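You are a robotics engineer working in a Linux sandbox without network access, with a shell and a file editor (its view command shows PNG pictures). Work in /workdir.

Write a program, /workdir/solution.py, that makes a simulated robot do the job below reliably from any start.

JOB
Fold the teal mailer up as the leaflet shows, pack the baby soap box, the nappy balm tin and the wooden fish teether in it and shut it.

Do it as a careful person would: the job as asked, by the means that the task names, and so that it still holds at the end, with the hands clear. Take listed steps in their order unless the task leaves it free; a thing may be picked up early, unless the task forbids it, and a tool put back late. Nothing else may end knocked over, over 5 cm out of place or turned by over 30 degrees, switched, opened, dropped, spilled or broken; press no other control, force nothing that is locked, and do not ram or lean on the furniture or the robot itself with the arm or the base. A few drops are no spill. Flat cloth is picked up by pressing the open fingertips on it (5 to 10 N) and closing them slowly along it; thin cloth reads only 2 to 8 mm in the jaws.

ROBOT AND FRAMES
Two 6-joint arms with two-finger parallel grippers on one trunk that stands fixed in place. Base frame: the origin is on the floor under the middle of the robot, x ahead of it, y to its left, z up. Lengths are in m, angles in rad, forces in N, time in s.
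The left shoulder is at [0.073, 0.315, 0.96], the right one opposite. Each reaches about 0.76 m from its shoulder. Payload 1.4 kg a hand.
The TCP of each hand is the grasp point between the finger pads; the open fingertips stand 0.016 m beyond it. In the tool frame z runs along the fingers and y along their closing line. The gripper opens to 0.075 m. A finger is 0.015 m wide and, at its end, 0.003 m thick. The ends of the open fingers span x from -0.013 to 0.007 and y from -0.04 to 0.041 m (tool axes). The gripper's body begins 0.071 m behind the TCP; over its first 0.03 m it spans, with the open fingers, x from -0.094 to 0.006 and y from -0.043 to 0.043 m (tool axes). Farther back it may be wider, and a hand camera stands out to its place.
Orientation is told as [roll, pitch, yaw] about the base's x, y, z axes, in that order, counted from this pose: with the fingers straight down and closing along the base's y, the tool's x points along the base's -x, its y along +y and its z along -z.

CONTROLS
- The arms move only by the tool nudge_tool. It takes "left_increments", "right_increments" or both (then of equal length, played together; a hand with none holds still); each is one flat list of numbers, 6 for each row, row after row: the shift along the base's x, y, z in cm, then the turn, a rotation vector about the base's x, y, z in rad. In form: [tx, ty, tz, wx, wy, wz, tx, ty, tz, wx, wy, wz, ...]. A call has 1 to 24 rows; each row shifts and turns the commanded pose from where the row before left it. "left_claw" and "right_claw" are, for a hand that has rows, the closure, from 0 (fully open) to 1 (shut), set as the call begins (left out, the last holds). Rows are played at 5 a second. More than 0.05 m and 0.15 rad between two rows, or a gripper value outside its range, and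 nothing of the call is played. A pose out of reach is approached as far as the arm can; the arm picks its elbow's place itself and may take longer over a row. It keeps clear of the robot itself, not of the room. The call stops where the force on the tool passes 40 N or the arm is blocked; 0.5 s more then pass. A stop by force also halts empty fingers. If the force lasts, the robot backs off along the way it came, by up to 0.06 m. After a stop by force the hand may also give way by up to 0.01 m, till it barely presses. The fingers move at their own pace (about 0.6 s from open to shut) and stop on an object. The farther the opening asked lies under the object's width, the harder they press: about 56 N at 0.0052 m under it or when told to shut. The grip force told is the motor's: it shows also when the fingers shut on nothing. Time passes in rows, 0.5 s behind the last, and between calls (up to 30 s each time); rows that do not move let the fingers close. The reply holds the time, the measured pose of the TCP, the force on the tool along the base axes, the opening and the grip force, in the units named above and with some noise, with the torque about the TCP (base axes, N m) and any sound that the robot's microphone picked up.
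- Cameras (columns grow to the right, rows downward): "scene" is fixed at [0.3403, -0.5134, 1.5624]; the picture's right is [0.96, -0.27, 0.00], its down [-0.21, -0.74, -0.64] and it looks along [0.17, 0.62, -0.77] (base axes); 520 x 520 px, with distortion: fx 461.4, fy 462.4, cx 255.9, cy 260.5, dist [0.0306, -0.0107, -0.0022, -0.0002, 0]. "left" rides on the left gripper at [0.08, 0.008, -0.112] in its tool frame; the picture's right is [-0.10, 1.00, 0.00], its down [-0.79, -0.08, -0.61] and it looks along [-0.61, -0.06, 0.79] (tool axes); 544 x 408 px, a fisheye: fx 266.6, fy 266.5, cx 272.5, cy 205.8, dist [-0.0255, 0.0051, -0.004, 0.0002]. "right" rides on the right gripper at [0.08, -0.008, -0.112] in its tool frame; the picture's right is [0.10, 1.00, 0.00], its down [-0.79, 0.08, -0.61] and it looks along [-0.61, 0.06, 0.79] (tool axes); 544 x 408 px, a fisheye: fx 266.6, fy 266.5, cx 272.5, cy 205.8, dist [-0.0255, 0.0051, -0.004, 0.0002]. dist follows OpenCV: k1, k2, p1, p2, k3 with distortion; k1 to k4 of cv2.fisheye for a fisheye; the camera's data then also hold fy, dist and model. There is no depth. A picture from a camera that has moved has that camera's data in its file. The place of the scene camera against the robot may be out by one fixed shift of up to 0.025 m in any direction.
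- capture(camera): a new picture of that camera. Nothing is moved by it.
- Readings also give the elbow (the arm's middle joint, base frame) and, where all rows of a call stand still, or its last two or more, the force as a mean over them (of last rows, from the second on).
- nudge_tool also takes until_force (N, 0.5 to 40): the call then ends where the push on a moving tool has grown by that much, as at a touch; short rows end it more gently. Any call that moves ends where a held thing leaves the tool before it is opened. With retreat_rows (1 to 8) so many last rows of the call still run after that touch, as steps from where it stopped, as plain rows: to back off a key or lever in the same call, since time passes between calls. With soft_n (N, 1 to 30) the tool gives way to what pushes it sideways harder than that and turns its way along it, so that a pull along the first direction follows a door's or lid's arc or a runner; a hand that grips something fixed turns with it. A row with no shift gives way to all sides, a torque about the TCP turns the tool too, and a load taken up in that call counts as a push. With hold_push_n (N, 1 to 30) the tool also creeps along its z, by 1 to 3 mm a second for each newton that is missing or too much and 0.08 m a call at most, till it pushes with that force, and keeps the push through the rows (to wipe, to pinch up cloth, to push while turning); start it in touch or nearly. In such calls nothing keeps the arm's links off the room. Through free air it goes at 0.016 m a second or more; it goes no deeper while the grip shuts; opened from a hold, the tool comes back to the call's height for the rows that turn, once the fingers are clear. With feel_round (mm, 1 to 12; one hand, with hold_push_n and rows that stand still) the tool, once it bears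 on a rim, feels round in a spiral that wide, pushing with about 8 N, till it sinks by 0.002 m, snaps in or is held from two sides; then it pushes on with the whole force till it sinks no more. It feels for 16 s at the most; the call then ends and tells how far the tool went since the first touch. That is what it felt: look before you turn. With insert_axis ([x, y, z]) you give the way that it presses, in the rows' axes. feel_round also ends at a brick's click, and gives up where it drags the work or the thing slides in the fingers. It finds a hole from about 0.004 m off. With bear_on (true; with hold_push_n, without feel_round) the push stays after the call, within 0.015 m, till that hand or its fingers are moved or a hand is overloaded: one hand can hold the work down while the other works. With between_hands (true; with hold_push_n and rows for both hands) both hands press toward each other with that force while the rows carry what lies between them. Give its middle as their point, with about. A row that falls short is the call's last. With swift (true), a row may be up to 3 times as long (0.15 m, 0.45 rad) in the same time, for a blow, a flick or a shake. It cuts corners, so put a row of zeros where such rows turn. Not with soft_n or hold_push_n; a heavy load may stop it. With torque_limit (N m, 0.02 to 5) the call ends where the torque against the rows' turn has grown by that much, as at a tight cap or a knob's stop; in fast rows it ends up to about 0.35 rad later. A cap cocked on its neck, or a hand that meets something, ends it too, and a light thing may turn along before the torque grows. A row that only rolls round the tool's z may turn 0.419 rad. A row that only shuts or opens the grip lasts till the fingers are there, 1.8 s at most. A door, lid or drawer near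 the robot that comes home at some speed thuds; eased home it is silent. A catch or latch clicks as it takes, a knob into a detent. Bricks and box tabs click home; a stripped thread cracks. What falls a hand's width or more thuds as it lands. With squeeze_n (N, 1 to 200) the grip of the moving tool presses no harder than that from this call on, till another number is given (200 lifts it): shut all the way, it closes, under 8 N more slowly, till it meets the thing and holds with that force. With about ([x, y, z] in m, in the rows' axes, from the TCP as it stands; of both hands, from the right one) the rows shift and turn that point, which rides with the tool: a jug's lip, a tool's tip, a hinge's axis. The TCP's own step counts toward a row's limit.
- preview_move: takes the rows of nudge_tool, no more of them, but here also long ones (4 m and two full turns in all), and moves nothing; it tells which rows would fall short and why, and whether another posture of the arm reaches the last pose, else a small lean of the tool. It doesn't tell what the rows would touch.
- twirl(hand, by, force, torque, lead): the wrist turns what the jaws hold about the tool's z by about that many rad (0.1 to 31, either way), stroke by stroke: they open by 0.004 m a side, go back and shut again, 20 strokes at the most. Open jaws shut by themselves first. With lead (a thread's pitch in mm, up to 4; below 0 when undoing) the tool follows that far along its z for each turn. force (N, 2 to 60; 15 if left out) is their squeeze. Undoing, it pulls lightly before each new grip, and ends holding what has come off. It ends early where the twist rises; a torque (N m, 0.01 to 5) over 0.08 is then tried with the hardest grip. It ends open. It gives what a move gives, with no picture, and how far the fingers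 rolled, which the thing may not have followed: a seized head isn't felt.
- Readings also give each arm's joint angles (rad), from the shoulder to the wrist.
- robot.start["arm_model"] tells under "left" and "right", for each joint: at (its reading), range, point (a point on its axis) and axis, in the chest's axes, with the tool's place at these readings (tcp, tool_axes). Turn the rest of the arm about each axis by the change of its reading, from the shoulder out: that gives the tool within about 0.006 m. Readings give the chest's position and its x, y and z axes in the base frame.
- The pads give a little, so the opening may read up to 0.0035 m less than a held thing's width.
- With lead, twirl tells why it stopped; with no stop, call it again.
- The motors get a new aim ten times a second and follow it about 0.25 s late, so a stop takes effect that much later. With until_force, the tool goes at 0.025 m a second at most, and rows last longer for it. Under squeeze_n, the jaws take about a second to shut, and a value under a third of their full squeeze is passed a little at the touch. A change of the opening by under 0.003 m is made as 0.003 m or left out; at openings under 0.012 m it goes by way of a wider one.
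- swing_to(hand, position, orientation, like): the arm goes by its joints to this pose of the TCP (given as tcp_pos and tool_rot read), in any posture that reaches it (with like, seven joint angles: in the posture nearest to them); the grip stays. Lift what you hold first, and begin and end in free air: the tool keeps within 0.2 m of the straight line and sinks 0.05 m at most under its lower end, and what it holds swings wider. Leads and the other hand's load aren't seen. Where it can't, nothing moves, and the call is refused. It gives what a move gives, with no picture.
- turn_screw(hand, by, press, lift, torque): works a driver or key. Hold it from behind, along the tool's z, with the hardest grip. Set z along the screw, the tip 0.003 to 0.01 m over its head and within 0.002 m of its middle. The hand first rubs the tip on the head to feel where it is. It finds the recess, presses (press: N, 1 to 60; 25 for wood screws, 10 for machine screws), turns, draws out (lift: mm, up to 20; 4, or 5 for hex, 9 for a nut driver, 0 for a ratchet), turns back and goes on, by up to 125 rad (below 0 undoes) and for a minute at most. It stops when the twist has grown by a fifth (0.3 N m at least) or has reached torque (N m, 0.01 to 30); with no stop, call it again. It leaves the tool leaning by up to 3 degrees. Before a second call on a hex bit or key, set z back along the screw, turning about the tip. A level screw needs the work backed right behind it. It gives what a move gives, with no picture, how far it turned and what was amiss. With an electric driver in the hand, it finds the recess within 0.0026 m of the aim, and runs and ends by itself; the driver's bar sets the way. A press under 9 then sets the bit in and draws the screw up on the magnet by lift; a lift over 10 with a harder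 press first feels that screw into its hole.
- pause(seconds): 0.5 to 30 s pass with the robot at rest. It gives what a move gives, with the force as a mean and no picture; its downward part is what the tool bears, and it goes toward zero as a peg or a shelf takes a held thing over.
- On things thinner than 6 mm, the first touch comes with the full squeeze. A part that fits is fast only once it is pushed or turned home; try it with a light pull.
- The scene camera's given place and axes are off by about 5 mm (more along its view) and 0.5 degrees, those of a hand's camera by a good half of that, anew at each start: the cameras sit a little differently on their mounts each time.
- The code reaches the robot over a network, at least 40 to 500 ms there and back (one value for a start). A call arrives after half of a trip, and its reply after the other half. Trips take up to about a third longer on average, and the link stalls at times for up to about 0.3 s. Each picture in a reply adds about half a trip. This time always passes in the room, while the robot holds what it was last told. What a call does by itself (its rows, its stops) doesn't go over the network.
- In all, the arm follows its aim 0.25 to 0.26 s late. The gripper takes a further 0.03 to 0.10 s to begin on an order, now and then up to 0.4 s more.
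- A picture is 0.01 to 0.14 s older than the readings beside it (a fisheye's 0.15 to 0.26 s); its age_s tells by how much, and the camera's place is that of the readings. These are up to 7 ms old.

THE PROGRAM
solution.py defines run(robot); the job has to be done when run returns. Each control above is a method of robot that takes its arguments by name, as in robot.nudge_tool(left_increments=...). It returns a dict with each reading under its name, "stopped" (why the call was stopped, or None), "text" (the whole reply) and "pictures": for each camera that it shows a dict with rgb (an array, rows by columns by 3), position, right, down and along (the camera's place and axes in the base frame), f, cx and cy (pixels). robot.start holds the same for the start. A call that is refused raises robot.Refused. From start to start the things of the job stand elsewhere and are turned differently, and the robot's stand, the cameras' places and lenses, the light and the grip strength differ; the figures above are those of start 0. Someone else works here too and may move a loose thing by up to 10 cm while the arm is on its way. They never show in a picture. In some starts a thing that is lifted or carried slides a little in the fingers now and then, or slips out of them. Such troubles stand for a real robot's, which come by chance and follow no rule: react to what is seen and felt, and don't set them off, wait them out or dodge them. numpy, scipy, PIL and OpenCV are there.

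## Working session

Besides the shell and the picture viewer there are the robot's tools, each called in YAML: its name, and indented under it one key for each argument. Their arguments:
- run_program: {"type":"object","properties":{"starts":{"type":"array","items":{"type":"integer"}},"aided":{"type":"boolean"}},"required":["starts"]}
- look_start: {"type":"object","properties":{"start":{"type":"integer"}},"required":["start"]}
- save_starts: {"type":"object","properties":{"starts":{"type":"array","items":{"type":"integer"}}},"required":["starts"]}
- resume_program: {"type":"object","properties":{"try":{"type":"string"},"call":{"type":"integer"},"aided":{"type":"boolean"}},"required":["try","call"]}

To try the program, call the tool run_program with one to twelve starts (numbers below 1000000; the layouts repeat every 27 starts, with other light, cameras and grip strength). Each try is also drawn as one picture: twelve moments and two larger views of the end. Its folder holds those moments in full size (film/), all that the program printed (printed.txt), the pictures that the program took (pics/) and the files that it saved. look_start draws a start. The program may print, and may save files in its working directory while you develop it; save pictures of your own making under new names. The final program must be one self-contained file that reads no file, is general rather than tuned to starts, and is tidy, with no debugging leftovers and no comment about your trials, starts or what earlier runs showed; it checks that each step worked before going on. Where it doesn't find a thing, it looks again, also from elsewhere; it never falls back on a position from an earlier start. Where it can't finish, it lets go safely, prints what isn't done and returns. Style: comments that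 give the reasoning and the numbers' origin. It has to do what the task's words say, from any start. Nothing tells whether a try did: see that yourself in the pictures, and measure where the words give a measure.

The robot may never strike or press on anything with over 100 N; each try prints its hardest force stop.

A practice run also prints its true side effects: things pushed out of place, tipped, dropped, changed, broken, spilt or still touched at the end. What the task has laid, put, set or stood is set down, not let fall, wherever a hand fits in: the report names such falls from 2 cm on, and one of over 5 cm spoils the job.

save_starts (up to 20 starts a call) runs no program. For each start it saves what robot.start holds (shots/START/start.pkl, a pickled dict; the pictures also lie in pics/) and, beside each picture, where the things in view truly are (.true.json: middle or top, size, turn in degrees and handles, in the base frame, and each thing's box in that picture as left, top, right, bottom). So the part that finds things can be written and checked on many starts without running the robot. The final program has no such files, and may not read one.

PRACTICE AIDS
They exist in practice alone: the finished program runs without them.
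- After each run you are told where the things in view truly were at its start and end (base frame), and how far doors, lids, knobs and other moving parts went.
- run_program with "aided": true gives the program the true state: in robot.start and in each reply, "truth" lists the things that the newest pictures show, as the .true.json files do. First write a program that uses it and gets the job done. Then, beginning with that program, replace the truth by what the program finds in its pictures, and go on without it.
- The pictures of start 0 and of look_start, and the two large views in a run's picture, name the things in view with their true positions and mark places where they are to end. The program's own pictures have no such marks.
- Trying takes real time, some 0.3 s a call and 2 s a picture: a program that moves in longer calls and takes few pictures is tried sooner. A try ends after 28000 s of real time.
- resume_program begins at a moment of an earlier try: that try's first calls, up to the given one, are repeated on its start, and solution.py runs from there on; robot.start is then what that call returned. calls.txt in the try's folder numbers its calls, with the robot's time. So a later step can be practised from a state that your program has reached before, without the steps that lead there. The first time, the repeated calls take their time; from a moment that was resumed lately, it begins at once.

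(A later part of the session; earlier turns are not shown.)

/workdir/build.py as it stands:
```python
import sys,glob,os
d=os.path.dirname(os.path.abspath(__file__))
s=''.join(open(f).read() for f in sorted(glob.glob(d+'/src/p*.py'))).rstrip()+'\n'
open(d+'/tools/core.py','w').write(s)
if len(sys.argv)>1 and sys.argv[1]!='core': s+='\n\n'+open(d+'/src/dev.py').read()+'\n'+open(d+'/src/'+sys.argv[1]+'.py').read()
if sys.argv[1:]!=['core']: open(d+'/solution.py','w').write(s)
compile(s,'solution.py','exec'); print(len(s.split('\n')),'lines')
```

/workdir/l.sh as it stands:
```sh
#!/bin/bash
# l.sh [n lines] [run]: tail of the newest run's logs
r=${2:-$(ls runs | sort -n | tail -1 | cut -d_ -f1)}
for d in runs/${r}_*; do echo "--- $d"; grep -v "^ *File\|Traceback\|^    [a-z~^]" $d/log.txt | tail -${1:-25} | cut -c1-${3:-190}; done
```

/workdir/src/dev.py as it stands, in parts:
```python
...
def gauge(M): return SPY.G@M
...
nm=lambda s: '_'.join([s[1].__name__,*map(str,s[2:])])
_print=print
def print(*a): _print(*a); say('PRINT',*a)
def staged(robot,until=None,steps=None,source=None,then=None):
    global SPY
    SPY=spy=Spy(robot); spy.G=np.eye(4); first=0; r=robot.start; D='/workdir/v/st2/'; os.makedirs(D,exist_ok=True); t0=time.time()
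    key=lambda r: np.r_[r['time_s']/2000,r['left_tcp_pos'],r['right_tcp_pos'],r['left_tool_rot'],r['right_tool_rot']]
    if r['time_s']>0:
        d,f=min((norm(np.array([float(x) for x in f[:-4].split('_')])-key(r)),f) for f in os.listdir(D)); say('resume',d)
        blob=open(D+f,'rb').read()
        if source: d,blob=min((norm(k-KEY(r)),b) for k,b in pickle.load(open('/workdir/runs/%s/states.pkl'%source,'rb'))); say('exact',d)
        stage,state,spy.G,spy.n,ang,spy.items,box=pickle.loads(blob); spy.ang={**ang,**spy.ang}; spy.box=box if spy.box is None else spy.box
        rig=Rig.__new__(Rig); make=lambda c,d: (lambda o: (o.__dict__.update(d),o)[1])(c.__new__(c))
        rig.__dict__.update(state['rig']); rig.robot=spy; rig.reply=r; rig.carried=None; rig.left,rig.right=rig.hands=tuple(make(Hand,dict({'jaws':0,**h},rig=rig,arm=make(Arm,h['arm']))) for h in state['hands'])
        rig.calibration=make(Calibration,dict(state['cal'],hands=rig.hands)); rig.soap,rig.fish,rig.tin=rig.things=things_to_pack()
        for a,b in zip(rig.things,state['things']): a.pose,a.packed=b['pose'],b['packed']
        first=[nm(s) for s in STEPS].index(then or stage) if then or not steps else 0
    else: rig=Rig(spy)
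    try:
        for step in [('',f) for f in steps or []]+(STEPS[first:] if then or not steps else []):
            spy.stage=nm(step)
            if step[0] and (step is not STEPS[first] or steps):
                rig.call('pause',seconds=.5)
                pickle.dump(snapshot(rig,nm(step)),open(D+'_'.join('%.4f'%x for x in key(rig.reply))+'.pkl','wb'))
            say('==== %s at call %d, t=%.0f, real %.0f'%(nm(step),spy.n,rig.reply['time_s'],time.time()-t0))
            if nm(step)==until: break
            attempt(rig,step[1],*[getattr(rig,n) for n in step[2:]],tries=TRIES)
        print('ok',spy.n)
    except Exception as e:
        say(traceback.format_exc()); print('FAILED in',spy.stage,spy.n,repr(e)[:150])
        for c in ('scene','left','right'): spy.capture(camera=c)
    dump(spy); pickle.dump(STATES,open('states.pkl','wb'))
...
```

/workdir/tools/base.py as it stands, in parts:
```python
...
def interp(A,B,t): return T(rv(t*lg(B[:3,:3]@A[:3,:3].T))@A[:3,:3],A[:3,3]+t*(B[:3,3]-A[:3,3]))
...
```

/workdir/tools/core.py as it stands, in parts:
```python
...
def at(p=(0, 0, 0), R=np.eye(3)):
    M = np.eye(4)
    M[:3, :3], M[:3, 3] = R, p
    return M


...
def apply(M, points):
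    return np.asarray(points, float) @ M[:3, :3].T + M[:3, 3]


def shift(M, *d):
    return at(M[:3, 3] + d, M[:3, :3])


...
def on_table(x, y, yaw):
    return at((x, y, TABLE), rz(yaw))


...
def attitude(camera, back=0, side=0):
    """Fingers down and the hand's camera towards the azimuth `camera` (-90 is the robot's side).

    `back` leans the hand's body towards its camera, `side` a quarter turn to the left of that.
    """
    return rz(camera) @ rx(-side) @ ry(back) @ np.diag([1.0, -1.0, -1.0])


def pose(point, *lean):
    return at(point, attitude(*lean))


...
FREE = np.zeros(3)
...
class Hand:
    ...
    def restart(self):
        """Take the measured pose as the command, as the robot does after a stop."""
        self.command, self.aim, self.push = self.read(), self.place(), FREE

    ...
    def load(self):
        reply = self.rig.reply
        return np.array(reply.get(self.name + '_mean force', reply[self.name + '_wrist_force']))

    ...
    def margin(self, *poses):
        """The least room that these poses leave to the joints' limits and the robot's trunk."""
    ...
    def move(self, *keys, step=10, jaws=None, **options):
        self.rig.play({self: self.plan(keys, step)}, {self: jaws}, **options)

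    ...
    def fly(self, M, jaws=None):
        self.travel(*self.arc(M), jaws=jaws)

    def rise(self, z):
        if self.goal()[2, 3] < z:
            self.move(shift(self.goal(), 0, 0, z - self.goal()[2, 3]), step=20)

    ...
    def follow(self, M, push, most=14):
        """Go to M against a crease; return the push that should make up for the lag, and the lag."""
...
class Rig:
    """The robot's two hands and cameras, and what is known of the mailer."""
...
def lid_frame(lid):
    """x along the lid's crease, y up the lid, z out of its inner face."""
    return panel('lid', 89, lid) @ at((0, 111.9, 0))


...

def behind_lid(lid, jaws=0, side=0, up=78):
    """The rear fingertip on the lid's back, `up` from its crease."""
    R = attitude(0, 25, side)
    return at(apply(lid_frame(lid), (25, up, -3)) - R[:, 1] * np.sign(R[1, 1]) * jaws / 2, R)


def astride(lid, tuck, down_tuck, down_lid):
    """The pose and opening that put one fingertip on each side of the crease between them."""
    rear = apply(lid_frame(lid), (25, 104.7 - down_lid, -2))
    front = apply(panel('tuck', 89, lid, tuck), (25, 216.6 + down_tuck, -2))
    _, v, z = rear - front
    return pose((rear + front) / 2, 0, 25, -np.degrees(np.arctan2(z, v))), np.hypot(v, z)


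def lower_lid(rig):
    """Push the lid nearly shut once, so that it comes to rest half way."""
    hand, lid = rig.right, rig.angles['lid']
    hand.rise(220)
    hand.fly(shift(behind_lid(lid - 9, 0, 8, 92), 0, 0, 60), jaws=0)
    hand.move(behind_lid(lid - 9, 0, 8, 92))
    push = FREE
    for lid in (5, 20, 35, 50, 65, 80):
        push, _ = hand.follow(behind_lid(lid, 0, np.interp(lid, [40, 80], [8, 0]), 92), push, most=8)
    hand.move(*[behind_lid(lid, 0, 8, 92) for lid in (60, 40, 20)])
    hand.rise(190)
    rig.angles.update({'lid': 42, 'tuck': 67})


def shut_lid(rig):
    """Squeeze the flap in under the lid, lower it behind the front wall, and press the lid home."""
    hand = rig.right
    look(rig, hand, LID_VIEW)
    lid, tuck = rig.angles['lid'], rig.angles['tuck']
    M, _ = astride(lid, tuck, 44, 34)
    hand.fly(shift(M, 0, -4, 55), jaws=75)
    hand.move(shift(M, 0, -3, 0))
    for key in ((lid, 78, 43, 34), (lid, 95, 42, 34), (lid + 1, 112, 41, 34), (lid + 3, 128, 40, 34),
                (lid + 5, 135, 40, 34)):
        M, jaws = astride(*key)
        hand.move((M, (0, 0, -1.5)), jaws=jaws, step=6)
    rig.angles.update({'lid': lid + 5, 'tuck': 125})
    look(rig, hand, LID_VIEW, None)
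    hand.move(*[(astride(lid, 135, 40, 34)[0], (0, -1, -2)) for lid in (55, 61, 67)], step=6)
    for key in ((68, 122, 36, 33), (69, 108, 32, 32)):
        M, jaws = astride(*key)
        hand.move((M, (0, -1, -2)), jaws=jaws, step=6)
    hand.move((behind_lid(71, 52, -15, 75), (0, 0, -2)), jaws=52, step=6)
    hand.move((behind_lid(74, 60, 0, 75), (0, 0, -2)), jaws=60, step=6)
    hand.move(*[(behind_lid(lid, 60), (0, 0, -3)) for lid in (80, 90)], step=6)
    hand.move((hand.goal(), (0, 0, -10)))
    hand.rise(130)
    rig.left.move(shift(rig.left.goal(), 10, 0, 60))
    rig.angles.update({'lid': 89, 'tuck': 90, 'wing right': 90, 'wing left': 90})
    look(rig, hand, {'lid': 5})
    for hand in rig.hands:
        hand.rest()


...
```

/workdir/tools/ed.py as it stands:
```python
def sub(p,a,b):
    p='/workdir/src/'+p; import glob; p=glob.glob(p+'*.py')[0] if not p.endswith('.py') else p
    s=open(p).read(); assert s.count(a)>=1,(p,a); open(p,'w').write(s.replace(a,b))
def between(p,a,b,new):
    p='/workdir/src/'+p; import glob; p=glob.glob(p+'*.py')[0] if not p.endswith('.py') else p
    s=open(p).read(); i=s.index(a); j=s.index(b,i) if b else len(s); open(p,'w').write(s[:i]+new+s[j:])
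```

```bash
cd /workdir; ./l.sh 400 | grep -v "fold_ears:\|roll_side:13[678]\|  #.* p[ai]ck:\|sight_thing" | tail -100
```

```text
  #492 roll_side:1406 r [ 99 -17   8] lag [ 1 -1 -1] F [ 1  0 -2] op 26.0 il=91 tl=88 ol=90 back=89 ir=96 tr=83 or=90 box(0 -0 0.9) tilt 2
  #494 roll_side:1407 r [100 -18  82] lag [ 2 -2 -2] F [-1  0 -2] op 26.0 il=91 tl=88 ol=90 back=89? ir=96 tr=83 or=90 box(0 0 0.6)
  #496 roll_side:1409 r [97 -4 78] lag [ 2 -1 -3] F [ 2 -3  0] op 0.0 il=91 tl=88 ol=90 back=89? ir=96 tr=83 or=90 box(0 0 0.6)
#503 touch right [95.6 -0.3 62.8] F [ 1. -2. 18.]
  #505 roll_side:1411 r [94  3 95] lag [ 1 -3 -3] F [ 2 -4  0] op 0.0 il=91 tl=88 ol=90 back=89? ir=86 tr=94 or=90 box(1 0 0.5)
#508 look roll_side right 163/179 err (0 1 0.0) moved (1 1 0.4) back 89/89 lid -29/-29 or 90/90? tr 90/94 ir 90/86 | off:  
==== pack_soap at call 510, t=691, real 113
  #512 relax:785 l [ 44 -55  37] lag [0 1 1] F [ 1 -2  1] op 2.5 soap(-364 108 9 y-175 t0) balm(-495 78 9 y72 t0) fish(299 170 9 y-87 t0) box(-0 -0 -0.0)
#523 look pack left 264/323 err (1 1 0.5) moved (1 1 0.5) back 89/89 lid -29/-29 | off:  
#528 seek soap 130 1.40 [517. 354.] err (-1 0 -179.5)
#532 picked baby soap box 47.8
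  #544 release:1057 l [42  2  9] lag [ 0  1 -1] F [ 2 -1  1] op 59.7 soap(-44 1 12 y-90 t0) balm(-495 78 9 y72 t0) fish(299 170 9 y-87 t0) box(0 0 0.0)
#544 released soap(-44 1 12 y-90 t0) balm(-495 78 9 y72 t0) fish(299 170 9 y-87 t0)
#549 look pack left 288/352 err (-3 -1 0.2) moved (-2 -1 0.2) back 88/89 lid -28/-29 | off:  
==== pack_fish at call 551, t=738, real 154
#556 look pack right 268/328 err (-1 0 -0.2) moved (-1 0 -0.2) back 89/89 lid -29/-29 | off:  
#561 seek fish 130 1.28 [ 567. -310.] err (0 1 0.5)
#565 picked wooden fish teether 45.2
  #577 release:1057 r [ 42 -13   8] lag [0 1 0] F [0 0 1] op 56.3 soap(-44 1 12 y-90 t0) balm(-495 78 9 y72 t0) fish(41 1 12 y-89 t0) box(0 0 0.0)
#577 released soap(-44 1 12 y-90 t0) balm(-495 78 9 y72 t0) fish(41 1 12 y-89 t0)
  #581 spread_out:1441 r [ 0  2 89] lag [0 1 0] F [ 4 -3 -1] op 11.5 soap(-44 1 12 y-90 t0) balm(-495 78 9 y72 t0) fish(41 1 12 y-89 t0) box(0 0 0.0)
  #583 spread_out:1442 r [ 2  3 12] lag [-2  0 -3] F [ 0 -1  1] op 11.5 soap(-44 1 12 y-90 t0) balm(-495 78 9 y72 t0) fish(41 1 12 y-89 t0) box(0 0 0.0)
  #585 spread_out:1444 r [ 2  3 11] lag [-2  0 -2] F [0 0 1] op 29.5 soap(-44 1 12 y-90 t0) balm(-495 78 9 y72 t0) fish(41 1 12 y-89 t0) box(0 0 0.0)
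  #587 spread_out:1444 r [ 2  4 11] lag [-2 -1 -2] F [ 1 -2  1] op 41.5 soap(-49 2 12 y-92 t0) balm(-495 78 9 y72 t0) fish(51 2 12 y-88 t0) box(-0 -0 0.0)
  #589 spread_out:1444 r [ 2  4 11] lag [-2 -1 -2] F [ 1 -1  1] op 53.5 soap(-55 2 12 y-93 t0) balm(-495 79 9 y71 t0) fish(54 1 12 y-87 t0) box(-1 -0 0.1)
  #591 spread_out:1444 r [ 2  4 11] lag [-2 -1 -2] F [0 0 1] op 63.5 soap(-59 2 12 y-93 t0) balm(-495 78 9 y72 t0) fish(59 3 12 y-87 t0) box(-1 -0 -0.0)
  #593 spread_out:1445 r [ 0  4 88] lag [ 0 -1  1] F [-1  0 -1] op 55.5 soap(-59 2 12 y-93 t0) balm(-495 78 9 y72 t0) fish(59 3 12 y-87 t0) box(-1 -0 -0.0)
#596 look pack right 282/341 err (2 -2 0.1) moved (1 -2 0.1) back 88/89 lid -28/-29 | off:  
==== pack_tin at call 598, t=791, real 196
#603 look pack left 281/348 err (2 2 0.3) moved (2 2 0.3) back 89/89 lid -29/-29 | off:  
#608 seek balm 130 1.33 [490. 487.] err (-0 0 11.5)
#612 picked nappy balm tin 48.5
  #624 release:1057 l [ 0  3 10] lag [ 0  0 -2] F [ 2 -2  2] op 60.2 soap(-61 2 12 y-94 t0) balm(-2 3 12 y76 t0) fish(59 3 12 y-87 t0) box(-0 -0 0.0)
#624 released soap(-61 2 12 y-94 t0) balm(-2 3 12 y76 t0) fish(59 3 12 y-87 t0)
#629 look pack left 284/353 err (-1 0 0.1) moved (-1 0 0.2) back 88/89 lid -27/-29 | off:  
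==== fold_wing_right at call 631, t=834, real 230
#639 touch right [ 96.2 -20.4  62.2] F [-0.  1. 14.]
#642 look pinch_tuck left 269/328 err (2 2 0.3) moved (1 2 0.3) back 88/89 lid -28/-29 tuck 0/0? wr 11/11 wl -1/1 | off:  
  #645 pinch_tuck:1505 l [ 60 118 217] lag [-2 -1  0] F [ 1 -3 -1] op 64.3 lid=-29 wr=11 box(-0 -0 0.0)
  #647 pinch_tuck:1506 l [ 27 123 160] lag [-2  2  2] F [ 3 -5 -1] op 64.3 lid=-29 wr=11 box(-0 -0 0.0)
  #649 pinch_tuck:1507 l [ 25 110 167] lag [ 0 -5 -5] F [ 3 -3  4] op 19.5 lid=-26 tuck=12 wr=11 box(0 0 -0.2)
  #651 pinch_tuck:1508 l [ 24 105 164] lag [ 1  1 -3] F [ 3 -4  3] op 2.7 lid=-28 tuck=36 wr=11 box(0 1 -0.5)
  #653 fold_wing:1538 l [ 24  58 180] lag [  1 -17  -5] F [1 6 3] op 2.5 lid=-4 tuck=13 wr=-8 box(0 1 -0.5)
  #655 fold_wing:1538 l [ 24  51 179] lag [  1 -10  -4] F [0 6 3] op 2.5 tuck=9 wr=-15 box(0 1 -0.5)
  #657 fold_wing:1540 r [119 -20  90] lag [-1  0  2] F [ 0  0 -2] op 0.0 tuck=9 box(1 0 0.0)
#660 look fold_wing right 301/348 err (-2 1 -0.3) moved (-2 2 -0.6) back 89/91 lid 2/0 tuck 9/9 wr 4/0 wl 2/1 | off:  
  #663 fold_wing:1543 r [170  97 121] lag [-1  0  0] F [-2 -3  0] op 50.0 tuck=8 box(-0 -0 -0.2)
  #665 fold_wing:1544 r [ 65  48 115] lag [-2  4  2] F [ 2 -4  0] op 50.0 tuck=7 wr=140 box(0 -0 -0.0)
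  #667 fold_wing:1545 r [ 65  47 115] lag [ 1 -2 -2] F [-1  4  1] op 16.3 tuck=7 wr=158 box(1 -0 0.8)
  #669 fold_wing:1546 r [ 85  38 112] lag [-1 -1  2] F [ 0  1 -1] op 44.2 tuck=7 wr=111 box(1 -0 0.8)
  #671 fold_wing:1547 r [171  17 154] lag [-1  0  3] F [-1  0 -1] op 44.2 tuck=7 wr=83 box(1 -0 0.8)
#674 look fold_wing right 301/336 err (-3 1 -0.3) moved (-2 0 0.2) back 91/91 lid 1/1 tuck 7/7 wr 82/83 wl 1/1 | off:  
==== fold_wing_left at call 676, t=897, real 310
  #678 relax:785 l [ 26  47 176] lag [ 0 -2  1] F [ 3 -4 -3] op 2.5 lid=-7 tuck=13 wr=83 box(2 -10 -0.0)
  #680 fold_wing:1528 l [ 24  48 178] lag [ 1 -3 -1] F [0 1 0] op 29.5 lid=-9 tuck=13 wr=83 box(2 -10 -0.0)
  #682 fold_wing:1528 l [ 60  38 235] lag [ 0 -1  3] F [ 0  0 -2] op 29.5 lid=-9 tuck=13 wr=83 box(2 -10 -0.0)
  #684 fold_wing:1533 l [336 -45 198] lag [ 0 -2  2] F [0 3 0] op 29.5 lid=-9 tuck=13 wr=83 box(2 -11 -0.1)
#687 look pinch_tuck right 271/331 err (-1 3 -0.4) moved (1 -8 -0.4) back 90/91 lid -8/-9 tuck 14/13 wr 84/83 wl 2/1 | off:  
  #690 pinch_tuck:1505 r [ 60  65 230] lag [-2  0  0] F [ 1 -3 -1] op 64.3 lid=-9 tuck=13 wr=83 box(0 -0 0.1)
  #692 pinch_tuck:1506 r [ 25  73 174] lag [0 1 0] F [ 2 -3  0] op 64.3 lid=-9 tuck=13 wr=83 box(0 -0 0.1)
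  #694 pinch_tuck:1507 r [ 24  72 173] lag [1 0 1] F [-1  4  1] op 19.5 lid=-9 tuck=13 wr=83 box(0 -0 0.1)
  #696 pinch_tuck:1508 r [ 25  71 172] lag [0 1 2] F [-1  3  0] op 2.0 lid=-10 tuck=18 wr=83 box(0 2 0.0)
#699 look fold_wing left 246/297 err (3 2 0.1) moved (3 4 0.5) back 90/91 lid -10/-10 tuck 20/18 wr 84/83 wl 1/1 | off:  
  #702 fold_wing:1543 l [168 105 114] lag [ 1  2 -1] F [-2 -4  0] op 49.5 lid=-10 tuck=18 wr=83 box(0 0 0.0)
  #704 fold_wing:1544 l [ 65  57 115] lag [-2  4  2] F [ 1 -4  1] op 49.5 wl=140 lid=-11 tuck=18 wr=83 box(1 -4 1.0)
  #706 fold_wing:1545 l [ 65  59 115] lag [ 1 -5 -1] F [0 4 1] op 16.0 wl=158 lid=-8 tuck=17 wr=83 box(1 4 0.0)
  #708 fold_wing:1546 l [ 84  46 115] lag [0 0 2] F [ 0  3 -1] op 44.0 wl=108 lid=-8 tuck=17 wr=83 box(1 4 0.0)
  #710 fold_wing:1547 l [169  33 159] lag [1 1 2] F [ 0  1 -1] op 44.0 wl=82 lid=-8 tuck=16 wr=83 box(0 4 0.0)
#713 look fold_wing left 257/306 err (3 1 0.3) moved (3 5 0.3) back 90/91 lid -8/-8 tuck 19/17 wr 83/83 wl 82/82 | off:  
==== fold_tuck at call 715, t=945, real 364
#722 touch left [ 98.4 -21.6  63.5] F [ 1.  3. 15.]
  #724 fold_tuck:1560 r [ 26 129 132] lag [-1 -2 -7] F [ 3 -2  4] op 2.0 wl=82 lid=-44 tuck=128 wr=83 box(1 -0 0.3)
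  #726 fold_tuck:1561 r [ 25  49 168] lag [ 0 -3  0] F [0 3 0] op 2.0 wl=82 lid=-3 tuck=72 wr=83 box(1 -1 0.0)
  #728 fold_tuck:1562 r [ 24  48 168] lag [ 1 -2  0] F [ 0  2 -2] op 30.0 wl=82 lid=-10 tuck=67 wr=83 box(1 -1 0.0)
  #730 fold_tuck:1562 r [ 59 -10 190] lag [ 1 -1  0] F [-1  2 -2] op 30.0 wl=82 lid=-10 tuck=66 wr=83 box(1 -1 0.0)
#733 look fold_tuck right 253/322 err (-1 2 -0.4) moved (0 1 -0.4) back 91/90 lid -7/-10 tuck 67/66 wr 81/83 wl 84/82 | off:  
==== lower_lid at call 735, t=971, real 399
  #737 lower_lid:1584 r [160 -50 218] lag [-1  1  2] F [ 0  0 -1] op 30.0 wl=82 lid=-10 tuck=66 wr=83 box(-0 -0 0.0)
PRINT lower_lid: a pose is out of the reach of the right arm; trying again
  #739 relax:785 l [ 98 -18  65] lag [ 2 -1 -1] F [0 2 0] op 0.0 wl=82 lid=-10 tuck=66 wr=83 box(1 1 0.0)
  #741 let_go:1636 l [ 96 -17  67] lag [ 3 -2 -3] F [0 0 1] op 25.0 wl=82 lid=-10 tuck=66 wr=83 box(1 1 0.0)
  #743 let_go:1637 l [ 98 -19 123] lag [ 2 -1  1] F [-1  0 -2] op 25.0 wl=82 lid=-10 tuck=66 wr=83 box(1 1 0.0)
  #745 relax:785 r [160 -51 217] lag [0 1 1] F [0 2 1] op 30.0 wl=82 lid=-10 tuck=66 wr=83 box(1 1 0.0)
  #747 let_go:1636 r [160 -51 217] lag [0 1 1] F [-1  2  1] op 30.0 wl=82 lid=-10 tuck=66 wr=83 box(1 1 0.0)
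  #749 let_go:1639 l [ 98 -19 130] lag [ 2 -1  0] F [ 0  0 -2] op 25.0 wl=82 lid=-10 tuck=66 wr=83 box(1 1 0.0)
  #751 let_go:1639 l [338 -41 199] lag [2 1 1] F [ 0  0 -1] op 25.0 wl=82 lid=-10 tuck=66 wr=83 box(1 1 0.0)
  #753 let_go:1639 r [320 -35 200] lag [1 1 0] F [0 3 1] op 30.0 wl=82 lid=-10 tuck=66 wr=83 box(1 1 -0.0)
  #755 lower_lid:1584 r [320 -34 219] lag [0 0 1] F [ 0  1 -2] op 30.0 wl=82 lid=-10 tuck=66 wr=83 box(1 1 -0.0)
PRINT lower_lid: a pose is out of the reach of the right arm; trying again
  #757 relax:785 l [338 -42 199] lag [0 1 0] F [-1 -3 -1] op 25.0 wl=82 lid=-10 tuck=66 wr=83 box(1 1 -0.0)
  #759 let_go:1636 l [338 -41 199] lag [0 0 0] F [-1 -2 -1] op 25.0 wl=82 lid=-10 tuck=66 wr=83 box(1 1 -0.0)
  #761 let_go:1637 l [339 -41 200] lag [-1  0  0] F [-1  0  0] op 25.0 wl=82 lid=-10 tuck=66 wr=83 box(1 1 -0.0)
  #763 relax:785 r [320 -33 220] lag [1 0 0] F [0 0 0] op 30.0 wl=82 lid=-10 tuck=66 wr=83 box(1 1 -0.0)
  #765 let_go:1636 r [320 -33 220] lag [ 1 -1  0] F [ 0 -1 -1] op 30.0 wl=82 lid=-10 tuck=66 wr=83 box(1 1 -0.0)
  #767 lower_lid:1584 r [320 -33 220] lag [ 0 -1  0] F [ 0 -1 -1] op 30.0 wl=82 lid=-10 tuck=66 wr=83 box(1 1 -0.0)
                         ~~~~~~~~~^^^^^^^^^^^^
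             ~~~~~~~~~~^^^^^^^^^^^^^^^^^^^^^^^^^^^^^^^^^^^^^^^^^^^^^^^^^^^^
<run_path>.Failed: a pose is out of the reach of the right arm

PRINT FAILED in lower_lid 767 Failed('a pose is out of the reach of the right arm')
```

```bash
cd /workdir; python3 build.py core; cat > tools/rg.py <<'E'
from core import *
import pickle
np.set_printoptions(suppress=True,precision=2,linewidth=220)
def mkrig(start=0):
    st=pickle.load(open('/workdir/runs/097_start13/log.pkl','rb'))['start'] if 0 else pickle.load(open('/workdir/shots/%d/start.pkl'%start,'rb'))
    class R: start=st
    return Rig(R)
E
cd tools; cat > r1.py <<'E'
from rg import *
rig=mkrig(); h=rig.right
for x in (385,415):
  rig.box=on_table(x,0,-90)
  print('x',x)
  for az,back in ((0,25),(0,40),(-30,25)):
   for side in (8,0,-10,-20):
    print(az,back,side,[round(h.margin(pose(p,az,back,side)),2) for p in ((25,90,200),(25,90,175),(25,85,145),(25,50,150),(25,0,135),(25,-37,78))])
  print([ (round(h.margin(astride(*k)[0]),2), astride(*k)[0][:3,3].round(), round(np.degrees(np.arctan2(astride(*k)[0][1,2],-astride(*k)[0][2,2])))) for k in ((42,67,44,34),(47,135,40,34),(67,135,40,34),(69,108,32,32))])
E
python3 r1.py
```

```text
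1677 lines
x 385
0 25 8 [np.float64(-0.16), np.float64(-0.11), np.float64(0.1), np.float64(0.32), np.float64(0.55), np.float64(0.84)]
0 25 0 [np.float64(0.11), np.float64(0.2), np.float64(0.34), np.float64(0.55), np.float64(0.73), np.float64(1.01)]
0 25 -10 [np.float64(0.41), np.float64(0.5), np.float64(0.64), np.float64(0.81), np.float64(0.95), np.float64(0.98)]
0 25 -20 [np.float64(0.71), np.float64(0.8), np.float64(0.94), np.float64(1.06), np.float64(1.08), np.float64(0.73)]
0 40 8 [np.float64(0.17), np.float64(0.25), np.float64(0.38), np.float64(0.61), np.float64(0.81), np.float64(0.88)]
0 40 0 [np.float64(0.39), np.float64(0.48), np.float64(0.61), np.float64(0.82), np.float64(0.94), np.float64(0.96)]
0 40 -10 [np.float64(0.68), np.float64(0.77), np.float64(0.9), np.float64(1.01), np.float64(1.04), np.float64(0.8)]
0 40 -20 [np.float64(0.97), np.float64(1.01), np.float64(1.02), np.float64(1.06), np.float64(0.88), np.float64(0.65)]
-30 25 8 [np.float64(0.17), np.float64(0.26), np.float64(0.39), np.float64(0.61), np.float64(0.84), np.float64(0.84)]
-30 25 0 [np.float64(0.3), np.float64(0.39), np.float64(0.52), np.float64(0.72), np.float64(0.92), np.float64(0.76)]
-30 25 -10 [np.float64(0.45), np.float64(0.55), np.float64(0.68), np.float64(0.87), np.float64(0.96), np.float64(0.66)]
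-30 25 -20 [np.float64(0.61), np.float64(0.71), np.float64(0.84), np.float64(1.01), np.float64(0.86), np.float64(0.57)]
[(np.float64(0.59), array([ 25., -23., 120.]), -11), (np.float64(0.75), array([ 25.,  -8., 101.]), 33), (np.float64(0.16), array([ 25., -18.,  77.]), 53), (np.float64(0.58), array([ 25., -29.,  78.]), 32)]
x 415
0 25 8 [np.float64(-0.31), np.float64(-0.23), np.float64(-0.11), np.float64(0.12), np.float64(0.46), np.float64(0.76)]
0 25 0 [np.float64(-0.08), np.float64(0.01), np.float64(0.13), np.float64(0.35), np.float64(0.66), np.float64(0.95)]
0 25 -10 [np.float64(0.22), np.float64(0.31), np.float64(0.44), np.float64(0.65), np.float64(0.9), np.float64(1.11)]
0 25 -20 [np.float64(0.53), np.float64(0.62), np.float64(0.75), np.float64(0.95), np.float64(1.14), np.float64(0.94)]
0 40 8 [np.float64(-0.04), np.float64(0.04), np.float64(0.16), np.float64(0.4), np.float64(0.73), np.float64(0.87)]
0 40 0 [np.float64(0.18), np.float64(0.27), np.float64(0.39), np.float64(0.63), np.float64(0.92), np.float64(0.95)]
0 40 -10 [np.float64(0.48), np.float64(0.57), np.float64(0.7), np.float64(0.92), np.float64(1.02), np.float64(0.92)]
0 40 -20 [np.float64(0.78), np.float64(0.87), np.float64(0.99), np.float64(1.02), np.float64(0.99), np.float64(0.76)]
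-30 25 8 [np.float64(-0.02), np.float64(0.07), np.float64(0.19), np.float64(0.41), np.float64(0.78), np.float64(1.06)]
-30 25 0 [np.float64(0.11), np.float64(0.2), np.float64(0.33), np.float64(0.54), np.float64(0.87), np.float64(1.0)]
-30 25 -10 [np.float64(0.28), np.float64(0.37), np.float64(0.5), np.float64(0.7), np.float64(0.98), np.float64(0.9)]
-30 25 -20 [np.float64(0.45), np.float64(0.54), np.float64(0.66), np.float64(0.85), np.float64(1.09), np.float64(0.81)]
[(np.float64(0.51), array([ 25., -23., 120.]), -11), (np.float64(0.83), array([ 25.,  -8., 101.]), 33), (np.float64(0.33), array([ 25., -18.,  77.]), 53), (np.float64(0.69), array([ 25., -29.,  78.]), 32)]
```

```bash
cd /workdir/tools; python3 - <<'E'
from ed import *
between('p8','def behind_lid(','def astride(','''def behind_lid(lid, jaws=0, side=0, up=78, back=25):
    """The rear fingertip on the lid's back, `up` from its crease."""
    R = attitude(0, back, side)
    return at(apply(lid_frame(lid), (25, up, -3)) - R[:, 1] * np.sign(R[1, 1]) * jaws / 2, R)


''')
between('p8','def lower_lid(','def shut_lid(','''def lower_lid(rig):
    """Push the lid nearly shut once, so that it comes to rest half way."""
    def by_corner(lid):
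        return behind_lid(lid, up=92, back=np.interp(lid, [0, 50], [40, 25]))

    hand, behind = rig.right, by_corner(rig.angles['lid'] - 11)
    hand.fly(shift(behind, 130, 0, 40), jaws=0)
    hand.move(shift(behind, 70, 0, 10), behind, step=15)
    push = FREE
    for lid in (5, 20, 35, 50, 65, 80):
        push, _ = hand.follow(by_corner(lid), push, most=8)
    hand.move(*map(by_corner, (60, 40, 20)))
    hand.rise(185)
    rig.angles.update({'lid': 42, 'tuck': 67})


''')
sub('p8',"(lid + 5, 135, 40, 34)","(lid + 5, 132, 40, 34)")
sub('p8',"astride(lid, 135, 40, 34)","astride(lid, 130, 40, 34)")
E
cd ..; python3 build.py x_all
```

```text
1821 lines
```

resume_program:
  try: "102_start13"
  call: 735
  aided: true

```text
start 13: the program ran to its end; ended at 1036 s after 66 calls; force stops 0; side effects: none; picture: runs/103_start13/film.png
truly, at the start (base frame, m): teal mailer middle [0.377, 0.026, 0.741], turned -56.0 degrees; baby soap box middle [0.519, 0.36, 0.749], turned 94.0 degrees; teal mailer inside top [0.38, 0.029, 0.743], turned -56.0 degrees; nappy balm tin middle [0.491, 0.491, 0.749], turned -19.0 degrees; wooden fish teether middle [0.653, -0.179, 0.749], turned -90.0 degrees; teal mailer left inner wall middle [0.267, 0.19, 0.741], turned to 0.0 degrees (shut 90.0, open 0.0); teal mailer left wall top middle [0.285, 0.163, 0.741], turned to 0.0 degrees (shut 90.0, open 0.0); teal mailer left back ear middle [0.376, 0.175, 0.741], turned to 0.0 degrees (shut 90.0, open 0.0); teal mailer left outer wall middle [0.303, 0.136, 0.741], turned to -0.0 degrees (shut 90.0, open 0.0); teal mailer left lid wing middle [0.451, 0.212, 0.741], turned to 0.0 degrees (shut 90.0, open 0.0); teal mailer left front ear middle [0.24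, 0.084, 0.741], turned to -0.0 degrees (shut 90.0, open 0.0); teal mailer back wall middle [0.446, 0.073, 0.741], turned to -0.0 degrees (shut 90.0, open 0.0); teal mailer lid middle [0.513, 0.118, 0.741], turned to -0.0 degrees (shut 90.0, open 0.0); teal mailer front wall middle [0.308, -0.02, 0.741], turned to -0.0 degrees (shut 90.0, open 0.0); teal mailer tuck flap middle [0.578, 0.161, 0.741], turned to -0.0 degrees (shut 90.0, open 0.0); teal mailer right front ear middle [0.378, -0.122, 0.741], turned to -0.0 degrees (shut 90.0, open 0.0)
truly, at the end (base frame, m): teal mailer middle [0.428, 0.002, 0.741], turned -82.0 degrees; baby soap box middle [0.421, 0.069, 0.752], turned -176.0 degrees; teal mailer inside top [0.432, 0.003, 0.743], turned -82.0 degrees; nappy balm tin middle [0.45, 0.016, 0.752], turned -14.0 degrees; wooden fish teether middle [0.434, -0.053, 0.752], turned -164.0 degrees; teal mailer right lid wing middle [0.495, -0.102, 0.853], turned to 16.0 degrees (shut 90.0, open 0.0); teal mailer right wall top middle [0.442, -0.097, 0.799], turned to 93.1 degrees (shut 90.0, open 0.0); teal mailer tuck flap middle [0.469, 0.008, 0.919], turned to 57.9 degrees (shut 90.0, open 0.0); teal mailer right outer wall middle [0.442, -0.1, 0.771], turned to 89.5 degrees (shut 90.0, open 0.0); teal mailer right inner wall middle [0.441, -0.093, 0.771], turned to 86.2 degrees (shut 90.0, open 0.0); teal mailer lid middle [0.485, 0.01, 0.852], turned to -4.9 degrees (shut 90.0, open 0.0); teal mailer front wall middle [0.374, -0.005, 0.77], turned to 89.6 degrees (shut 90.0, open 0.0); teal mailer back wall middle [0.481, 0.01, 0.771], turned to 90.4 degrees (shut 90.0, open 0.0); teal mailer left lid wing middle [0.452, 0.098, 0.854], turned to 90.7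 degrees (shut 90.0, open 0.0); teal mailer left wall top middle [0.415, 0.102, 0.8], turned to 86.7 degrees (shut 90.0, open 0.0); teal mailer left outer wall middle [0.414, 0.105, 0.771], turned to 89.5 degrees (shut 90.0, open 0.0)
truly, parts that move: teal mailer left inner wall turns from 90 (shut) to 0 (open) degrees: 0 at the start, 0 to 92.5 on the way, 92.5 at the end; teal mailer left wall top turns from 90 (shut) to 0 (open) degrees: 0 at the start, 0 to 88.3 on the way, 86.7 at the end; teal mailer left back ear turns from 90 (shut) to 0 (open) degrees: 0 at the start, 0 to 90.2 on the way, 89.5 at the end; teal mailer left outer wall turns from 90 (shut) to 0 (open) degrees: -0 at the start, -0 to 90.4 on the way, 89.5 at the end; teal mailer left lid wing turns from 90 (shut) to 0 (open) degrees: 0 at the start, 0 to 171.5 on the way, 90.7 at the end; teal mailer left front ear turns from 90 (shut) to 0 (open) degrees: -0 at the start, -0 to 90.1 on the way, 89.5 at the end; teal mailer back wall turns from 90 (shut) to 0 (open) degrees: -0 at the start, -0 to 91.3 on the way, 90.4 at the end; teal mailer lid turns from 90 (shut) to 0 (open) degrees: -0 at the start, -29.4 to 0.8 on the way, -4.9 at the end
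shut_lid: a pose is out of the reach of the right arm; trying again
shut_lid: a pose is out of the reach of the right arm; trying again
FAILED in shut_lid 798 Failed('a pose is out of the reach of the right arm')
```

```bash
cd /workdir; ./l.sh 50
```

```text
--- runs/103_start13
resume 0.17621594706495777
==== lower_lid at call 735, t=971, real 0
  #737 lower_lid:1587 r [137  97 201] lag [ 18  -5 -18] F [ 0 -6 -1] op 0.0 wl=90 lid=-16? tuck=58 wr=16 box(-1 29 1.6)
  #739 lower_lid:1588 r [ 25 110 159] lag [  0 -19 -16] F [6 3 3] op 0.0 wl=130 lid=-3 tuck=82 wr=16 box(-42 52 26.0) tilt 2
  #741 lower_lid:1591 r [ 23  82 167] lag [  2 -31 -15] F [5 7 5] op 0.0 wl=145 tuck=87 wr=16 box(-41 42 20.0) tilt 6
  #743 lower_lid:1591 r [ 34  39 153] lag [ -9 -11  -6] F [10  8  6] op 0.0 wl=155 tuck=100 wr=16 box(-42 22 10.0) tilt 6
  #745 lower_lid:1591 r [ 37   9 144] lag [-12  -3  -6] F [11  8  9] op 0.0 wl=160 tuck=106 wr=16 box(-47 8 2.0) tilt 5
  #747 lower_lid:1591 r [  9 -25 130] lag [16 13 -8] F [0 2 0] op 0.0 wl=91 tuck=60 wr=16 box(-22 22 6.0)
  #749 lower_lid:1591 r [ 17 -35 106] lag [ 8  9 -4] F [-1  4  0] op 0.0 wl=91 tuck=60 wr=16? box(-22 22 6.0)
  #751 lower_lid:1591 r [ 22 -38  85] lag [ 3  4 -5] F [-1  2  1] op 0.0 wl=91 tuck=60? wr=16? box(-22 22 5.6)
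  #753 lower_lid:1592 r [ 11  30 161] lag [ 14  -2 -14] F [ 1 -3  0] op 0.0 wl=91 lid=-5 tuck=58 wr=16 box(-21 22 6.0)
  #755 lower_lid:1593 r [ 11  30 197] lag [ 14  -2 -12] F [ 2 -5 -2] op 0.0 wl=91 lid=-5 tuck=58 wr=16 box(-21 22 5.4)
==== shut_lid at call 756, t=996, real 29
#759 look shut_lid right 177/289 err (2 -1 -0.4) moved (-18 21 5.3) back 90/90 lid 40/-5 tuck 67/58 wr 80/16 wl 82/91 | off:  
PRINT shut_lid: a pose is out of the reach of the right arm; trying again
  #762 relax:785 l [103 -35  49] lag [ 2 -5 -4] F [1 1 0] op 0.0 wl=91 lid=-5 tuck=58 wr=16 box(2 1 -0.3)
  #764 let_go:1638 l [104 -35  49] lag [ 1 -5 -3] F [ 1 -1  0] op 25.0 wl=91 lid=-5 tuck=58 wr=16 box(12 3 2.3)
  #766 let_go:1639 l [103 -33 108] lag [ 1 -6 -2] F [0 2 0] op 25.0 wl=91 lid=-5 tuck=58 wr=16 box(13 3 2.3)
  #768 relax:785 r [147 -81 199] lag [ 9 -3 -8] F [-1  2  0] op 0.0 wl=91 lid=-5 tuck=58 wr=16 box(13 3 2.3)
  #770 let_go:1638 r [147 -81 199] lag [10 -3 -8] F [ 0  0 -1] op 25.0 wl=91 lid=-5 tuck=58 wr=16 box(13 3 2.3)
  #772 let_go:1639 r [147 -80 206] lag [10 -4 -6] F [ 0 -1 -2] op 25.0 wl=91 lid=-5 tuck=58 wr=16 box(13 3 2.3)
  #774 let_go:1641 l [103 -33 132] lag [ 2 -7 -2] F [ 1  0 -2] op 25.0 wl=91 lid=-5 tuck=58 wr=16 box(13 3 2.3)
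  #776 let_go:1641 l [320 -25 203] lag [ 3 -6 -3] F [ 0  1 -1] op 25.0 wl=91 lid=-5 tuck=58 wr=16 box(13 3 2.1)
  #778 let_go:1641 r [324 -84 207] lag [11 -6 -7] F [1 3 0] op 25.0 wl=91 lid=-5? tuck=58 wr=16 box(13 3 2.4)
#781 look shut_lid right 261/320 err (-2 1 -0.2) moved (11 4 1.9) back 89/90 lid -3/-5 tuck 58/58 wr 17/16 wl 91/91 | off:  
PRINT shut_lid: a pose is out of the reach of the right arm; trying again
  #784 relax:785 l [333 -11 206] lag [ 1 -4 -3] F [ 1 -3  0] op 25.0 wl=91 lid=-5 tuck=58 wr=16 box(0 0 0.0)
  #786 let_go:1638 l [333 -11 206] lag [ 1 -4 -4] F [ 0 -3 -1] op 25.0 wl=91 lid=-5 tuck=58 wr=16 box(0 0 0.0)
  #788 relax:785 r [131 -52 191] lag [ 6 -4 -5] F [-1  5  1] op 25.0 wl=91 lid=-5 tuck=58 wr=16 box(0 0 0.0)
  #790 let_go:1638 r [131 -54 190] lag [ 5 -3 -4] F [-1  3  0] op 25.0 wl=91 lid=-5 tuck=58 wr=16 box(0 0 0.0)
  #792 let_go:1639 r [130 -54 203] lag [ 6 -3 -3] F [ 0  0 -2] op 25.0 wl=91 lid=-5 tuck=58 wr=16 box(0 0 0.0)
  #794 let_go:1641 r [ 310 -100  204] lag [ 8 -5 -4] F [0 2 0] op 25.0 wl=91 lid=-5? tuck=58 wr=16 box(0 -0 0.2)
#797 look shut_lid right 255/301 err (-1 1 -0.4) moved (-1 1 -0.4) back 89/90 lid -4/-5 tuck 58/58 wr 17/16 wl 91/91 | off:  
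                         ~~~~~~~~~^^^^^^^^^^^^
             ~~~~~~~~~~^^^^^^^^^^^^^^^^^^^^^^^^^^^^^^^^^^^^^^^^^^^^^^^^^^^^
<run_path>.Failed: a pose is out of the reach of the right arm

PRINT FAILED in shut_lid 798 Failed('a pose is out of the reach of the right arm')
```

```bash
cd /workdir; head -3 runs/102_start13/log.txt; sed -n '433,440p;728,742p' runs/102_start13/calls.txt | cut -c1-150; head -3 runs/103_start13/log.txt; ls -t v/st2 | head -8
```

```text
resume 0.0002449489742783078
==== roll_side_right at call 436, t=623, real 0
  #438 roll_side:1372 r [252 -10  70] lag [-2  0  0] F [-1 -3  2] op 0.0 il=91 tl=88 ol=90 back=88 box(0 0 0.0)
433 621.5 s pause
434 621.7 s capture
435 622.1 s capture
436 623.4 s pause
437 624.9 s nudge_tool
438 625.1 s capture
439 627.3 s nudge_tool
440 627.5 s capture
728 960.7 s capture
729 962.7 s nudge_tool
730 962.9 s capture
731 967.9 s nudge_tool
732 969.1 s pause
733 969.3 s capture
734 969.8 s capture
735 971.0 s pause
736 972.2 s nudge_tool
737 972.4 s capture
738 973.6 s nudge_tool
739 973.8 s capture
740 975.0 s nudge_tool
741 975.2 s capture
742 976.6 s nudge_tool
resume 0.17621594706495777
==== lower_lid at call 735, t=971, real 0
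  #737 lower_lid:1587 r [137  97 201] lag [ 18  -5 -18] F [ 0 -6 -1] op 0.0 wl=90 lid=-16? tuck=58 wr=16 box(-1 29 1.6)
0.4982_0.3748_0.1199_0.7979_0.4326_-0.0223_0.9565_-0.4420_-0.1080_0.1290_0.1290_-0.6300_1.5300.pkl
0.4855_0.3800_0.1011_0.8111_0.3537_-0.1622_0.9365_-0.5970_-0.1110_0.1430_0.0260_-0.1050_-0.0400.pkl
0.4724_0.3586_0.1898_0.9039_0.4629_-0.0338_0.9314_-0.3390_-0.1400_0.1060_-0.1760_-0.5520_1.6280.pkl
0.4485_0.4487_0.0266_0.9317_0.3635_-0.1959_0.9071_0.1450_-0.5030_-1.6010_0.3820_-0.1620_-0.1120.pkl
0.4171_0.4001_-0.0067_0.9052_0.3688_-0.3260_0.9560_0.0140_-0.0210_0.0450_0.0140_-0.1060_-0.0400.pkl
0.3953_0.3620_0.3338_0.9561_0.4005_-0.0003_0.9099_0.0310_-0.0720_0.0660_0.0330_-0.0140_-0.0590.pkl
0.3690_0.3990_-0.0071_0.9046_0.3712_-0.3261_0.9590_0.0100_-0.0160_0.0330_0.0090_-0.1100_-0.0440.pkl
0.3454_0.3477_0.0489_0.7866_0.3569_-0.1557_0.9379_-0.0070_-0.4920_-1.5190_0.0310_-0.0960_-0.0520.pkl
```

```bash
cd /workdir/tools; python3 - <<'E'
from ed import *
sub('dev.py',"        first=[nm(s)","""        if d>.01:
            _print('resume mismatch',d)
            for h in rig.hands: h.restart()
            rig.box=gauge(spy.box); rig.angles.update(spy.ang)
        first=[nm(s)""")
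E
cd ..; python3 build.py x_all
```

```text
1825 lines
```

resume_program:
  try: "102_start13"
  call: 715
  aided: true

```text
start 13: the program ran to its end; ended at 1048 s after 90 calls; force stops 0; side effects: none; picture: runs/104_start13/film.png
truly, at the start (base frame, m): teal mailer middle [0.377, 0.026, 0.741], turned -56.0 degrees; baby soap box middle [0.519, 0.36, 0.749], turned 94.0 degrees; teal mailer inside top [0.38, 0.029, 0.743], turned -56.0 degrees; nappy balm tin middle [0.491, 0.491, 0.749], turned -19.0 degrees; wooden fish teether middle [0.653, -0.179, 0.749], turned -90.0 degrees; teal mailer left inner wall middle [0.267, 0.19, 0.741], turned to 0.0 degrees (shut 90.0, open 0.0); teal mailer left wall top middle [0.285, 0.163, 0.741], turned to 0.0 degrees (shut 90.0, open 0.0); teal mailer left back ear middle [0.376, 0.175, 0.741], turned to 0.0 degrees (shut 90.0, open 0.0); teal mailer left outer wall middle [0.303, 0.136, 0.741], turned to -0.0 degrees (shut 90.0, open 0.0); teal mailer left lid wing middle [0.451, 0.212, 0.741], turned to 0.0 degrees (shut 90.0, open 0.0); teal mailer left front ear middle [0.24, 0.084, 0.741], turned to -0.0 degrees (shut 90.0, open 0.0); teal mailer back wall middle [0.446, 0.073, 0.741], turned to -0.0 degrees (shut 90.0, open 0.0); teal mailer lid middle [0.513, 0.118, 0.741], turned to -0.0 degrees (shut 90.0, open 0.0); teal mailer front wall middle [0.308, -0.02, 0.741], turned to -0.0 degrees (shut 90.0, open 0.0); teal mailer tuck flap middle [0.578, 0.161, 0.741], turned to -0.0 degrees (shut 90.0, open 0.0); teal mailer right front ear middle [0.378, -0.122, 0.741], turned to -0.0 degrees (shut 90.0, open 0.0)
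truly, at the end (base frame, m): teal mailer middle [0.392, -0.01, 0.741], turned -87.0 degrees; teal mailer inside top [0.396, -0.009, 0.743], turned -87.0 degrees; teal mailer right lid wing middle [0.399, -0.121, 0.812], turned to -25.9 degrees (shut 90.0, open 0.0); teal mailer right wall top middle [0.398, -0.11, 0.799], turned to 93.2 degrees (shut 90.0, open 0.0); teal mailer right outer wall middle [0.398, -0.113, 0.771], turned to 89.5 degrees (shut 90.0, open 0.0); teal mailer right front ear middle [0.367, -0.111, 0.769], turned to 89.5 degrees (shut 90.0, open 0.0); teal mailer left wall top middle [0.386, 0.09, 0.8], turned to 87.9 degrees (shut 90.0, open 0.0); teal mailer right inner wall middle [0.397, -0.106, 0.771], turned to 86.1 degrees (shut 90.0, open 0.0); teal mailer right back ear middle [0.428, -0.108, 0.769], turned to 89.5 degrees (shut 90.0, open 0.0); teal mailer left outer wall middle [0.386, 0.094, 0.771], turned to 89.5 degrees (shut 90.0, open 0.0); teal mailer left lid wing middle [0.385, 0.082, 0.781], turned to 89.7 degrees (shut 90.0, open 0.0); teal mailer lid middle [0.393, -0.01, 0.803], turned to 85.9 degrees (shut 90.0, open 0.0); teal mailer tuck flap middle [0.341, -0.013, 0.78], turned to 93.4 degrees (shut 90.0, open 0.0); teal mailer front wall middle [0.338, -0.013, 0.77], turned to 89.5 degrees (shut 90.0, open 0.0); teal mailer back wall middle [0.445, -0.006, 0.771], turned to 90.7 degrees (shut 90.0, open 0.0)
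truly, parts that move: teal mailer left inner wall turns from 90 (shut) to 0 (open) degrees: 0 at the start, 0 to 91.5 on the way, 91.4 at the end; teal mailer left wall top turns from 90 (shut) to 0 (open) degrees: 0 at the start, 0 to 88.3 on the way, 87.9 at the end; teal mailer left back ear turns from 90 (shut) to 0 (open) degrees: 0 at the start, 0 to 90.1 on the way, 89.5 at the end; teal mailer left outer wall turns from 90 (shut) to 0 (open) degrees: -0 at the start, -0 to 90.5 on the way, 89.5 at the end; teal mailer left lid wing turns from 90 (shut) to 0 (open) degrees: 0 at the start, 0 to 171.5 on the way, 89.7 at the end; teal mailer left front ear turns from 90 (shut) to 0 (open) degrees: -0 at the start, -0 to 89.5 on the way, 89.5 at the end; teal mailer back wall turns from 90 (shut) to 0 (open) degrees: -0 at the start, -0 to 91.3 on the way, 90.7 at the end; teal mailer lid turns from 90 (shut) to 0 (open) degrees: -0 at the start, -53.7 to 89.3 on the way, 85.9 at the end
resume mismatch 0.12477603936653861
ok 805
```

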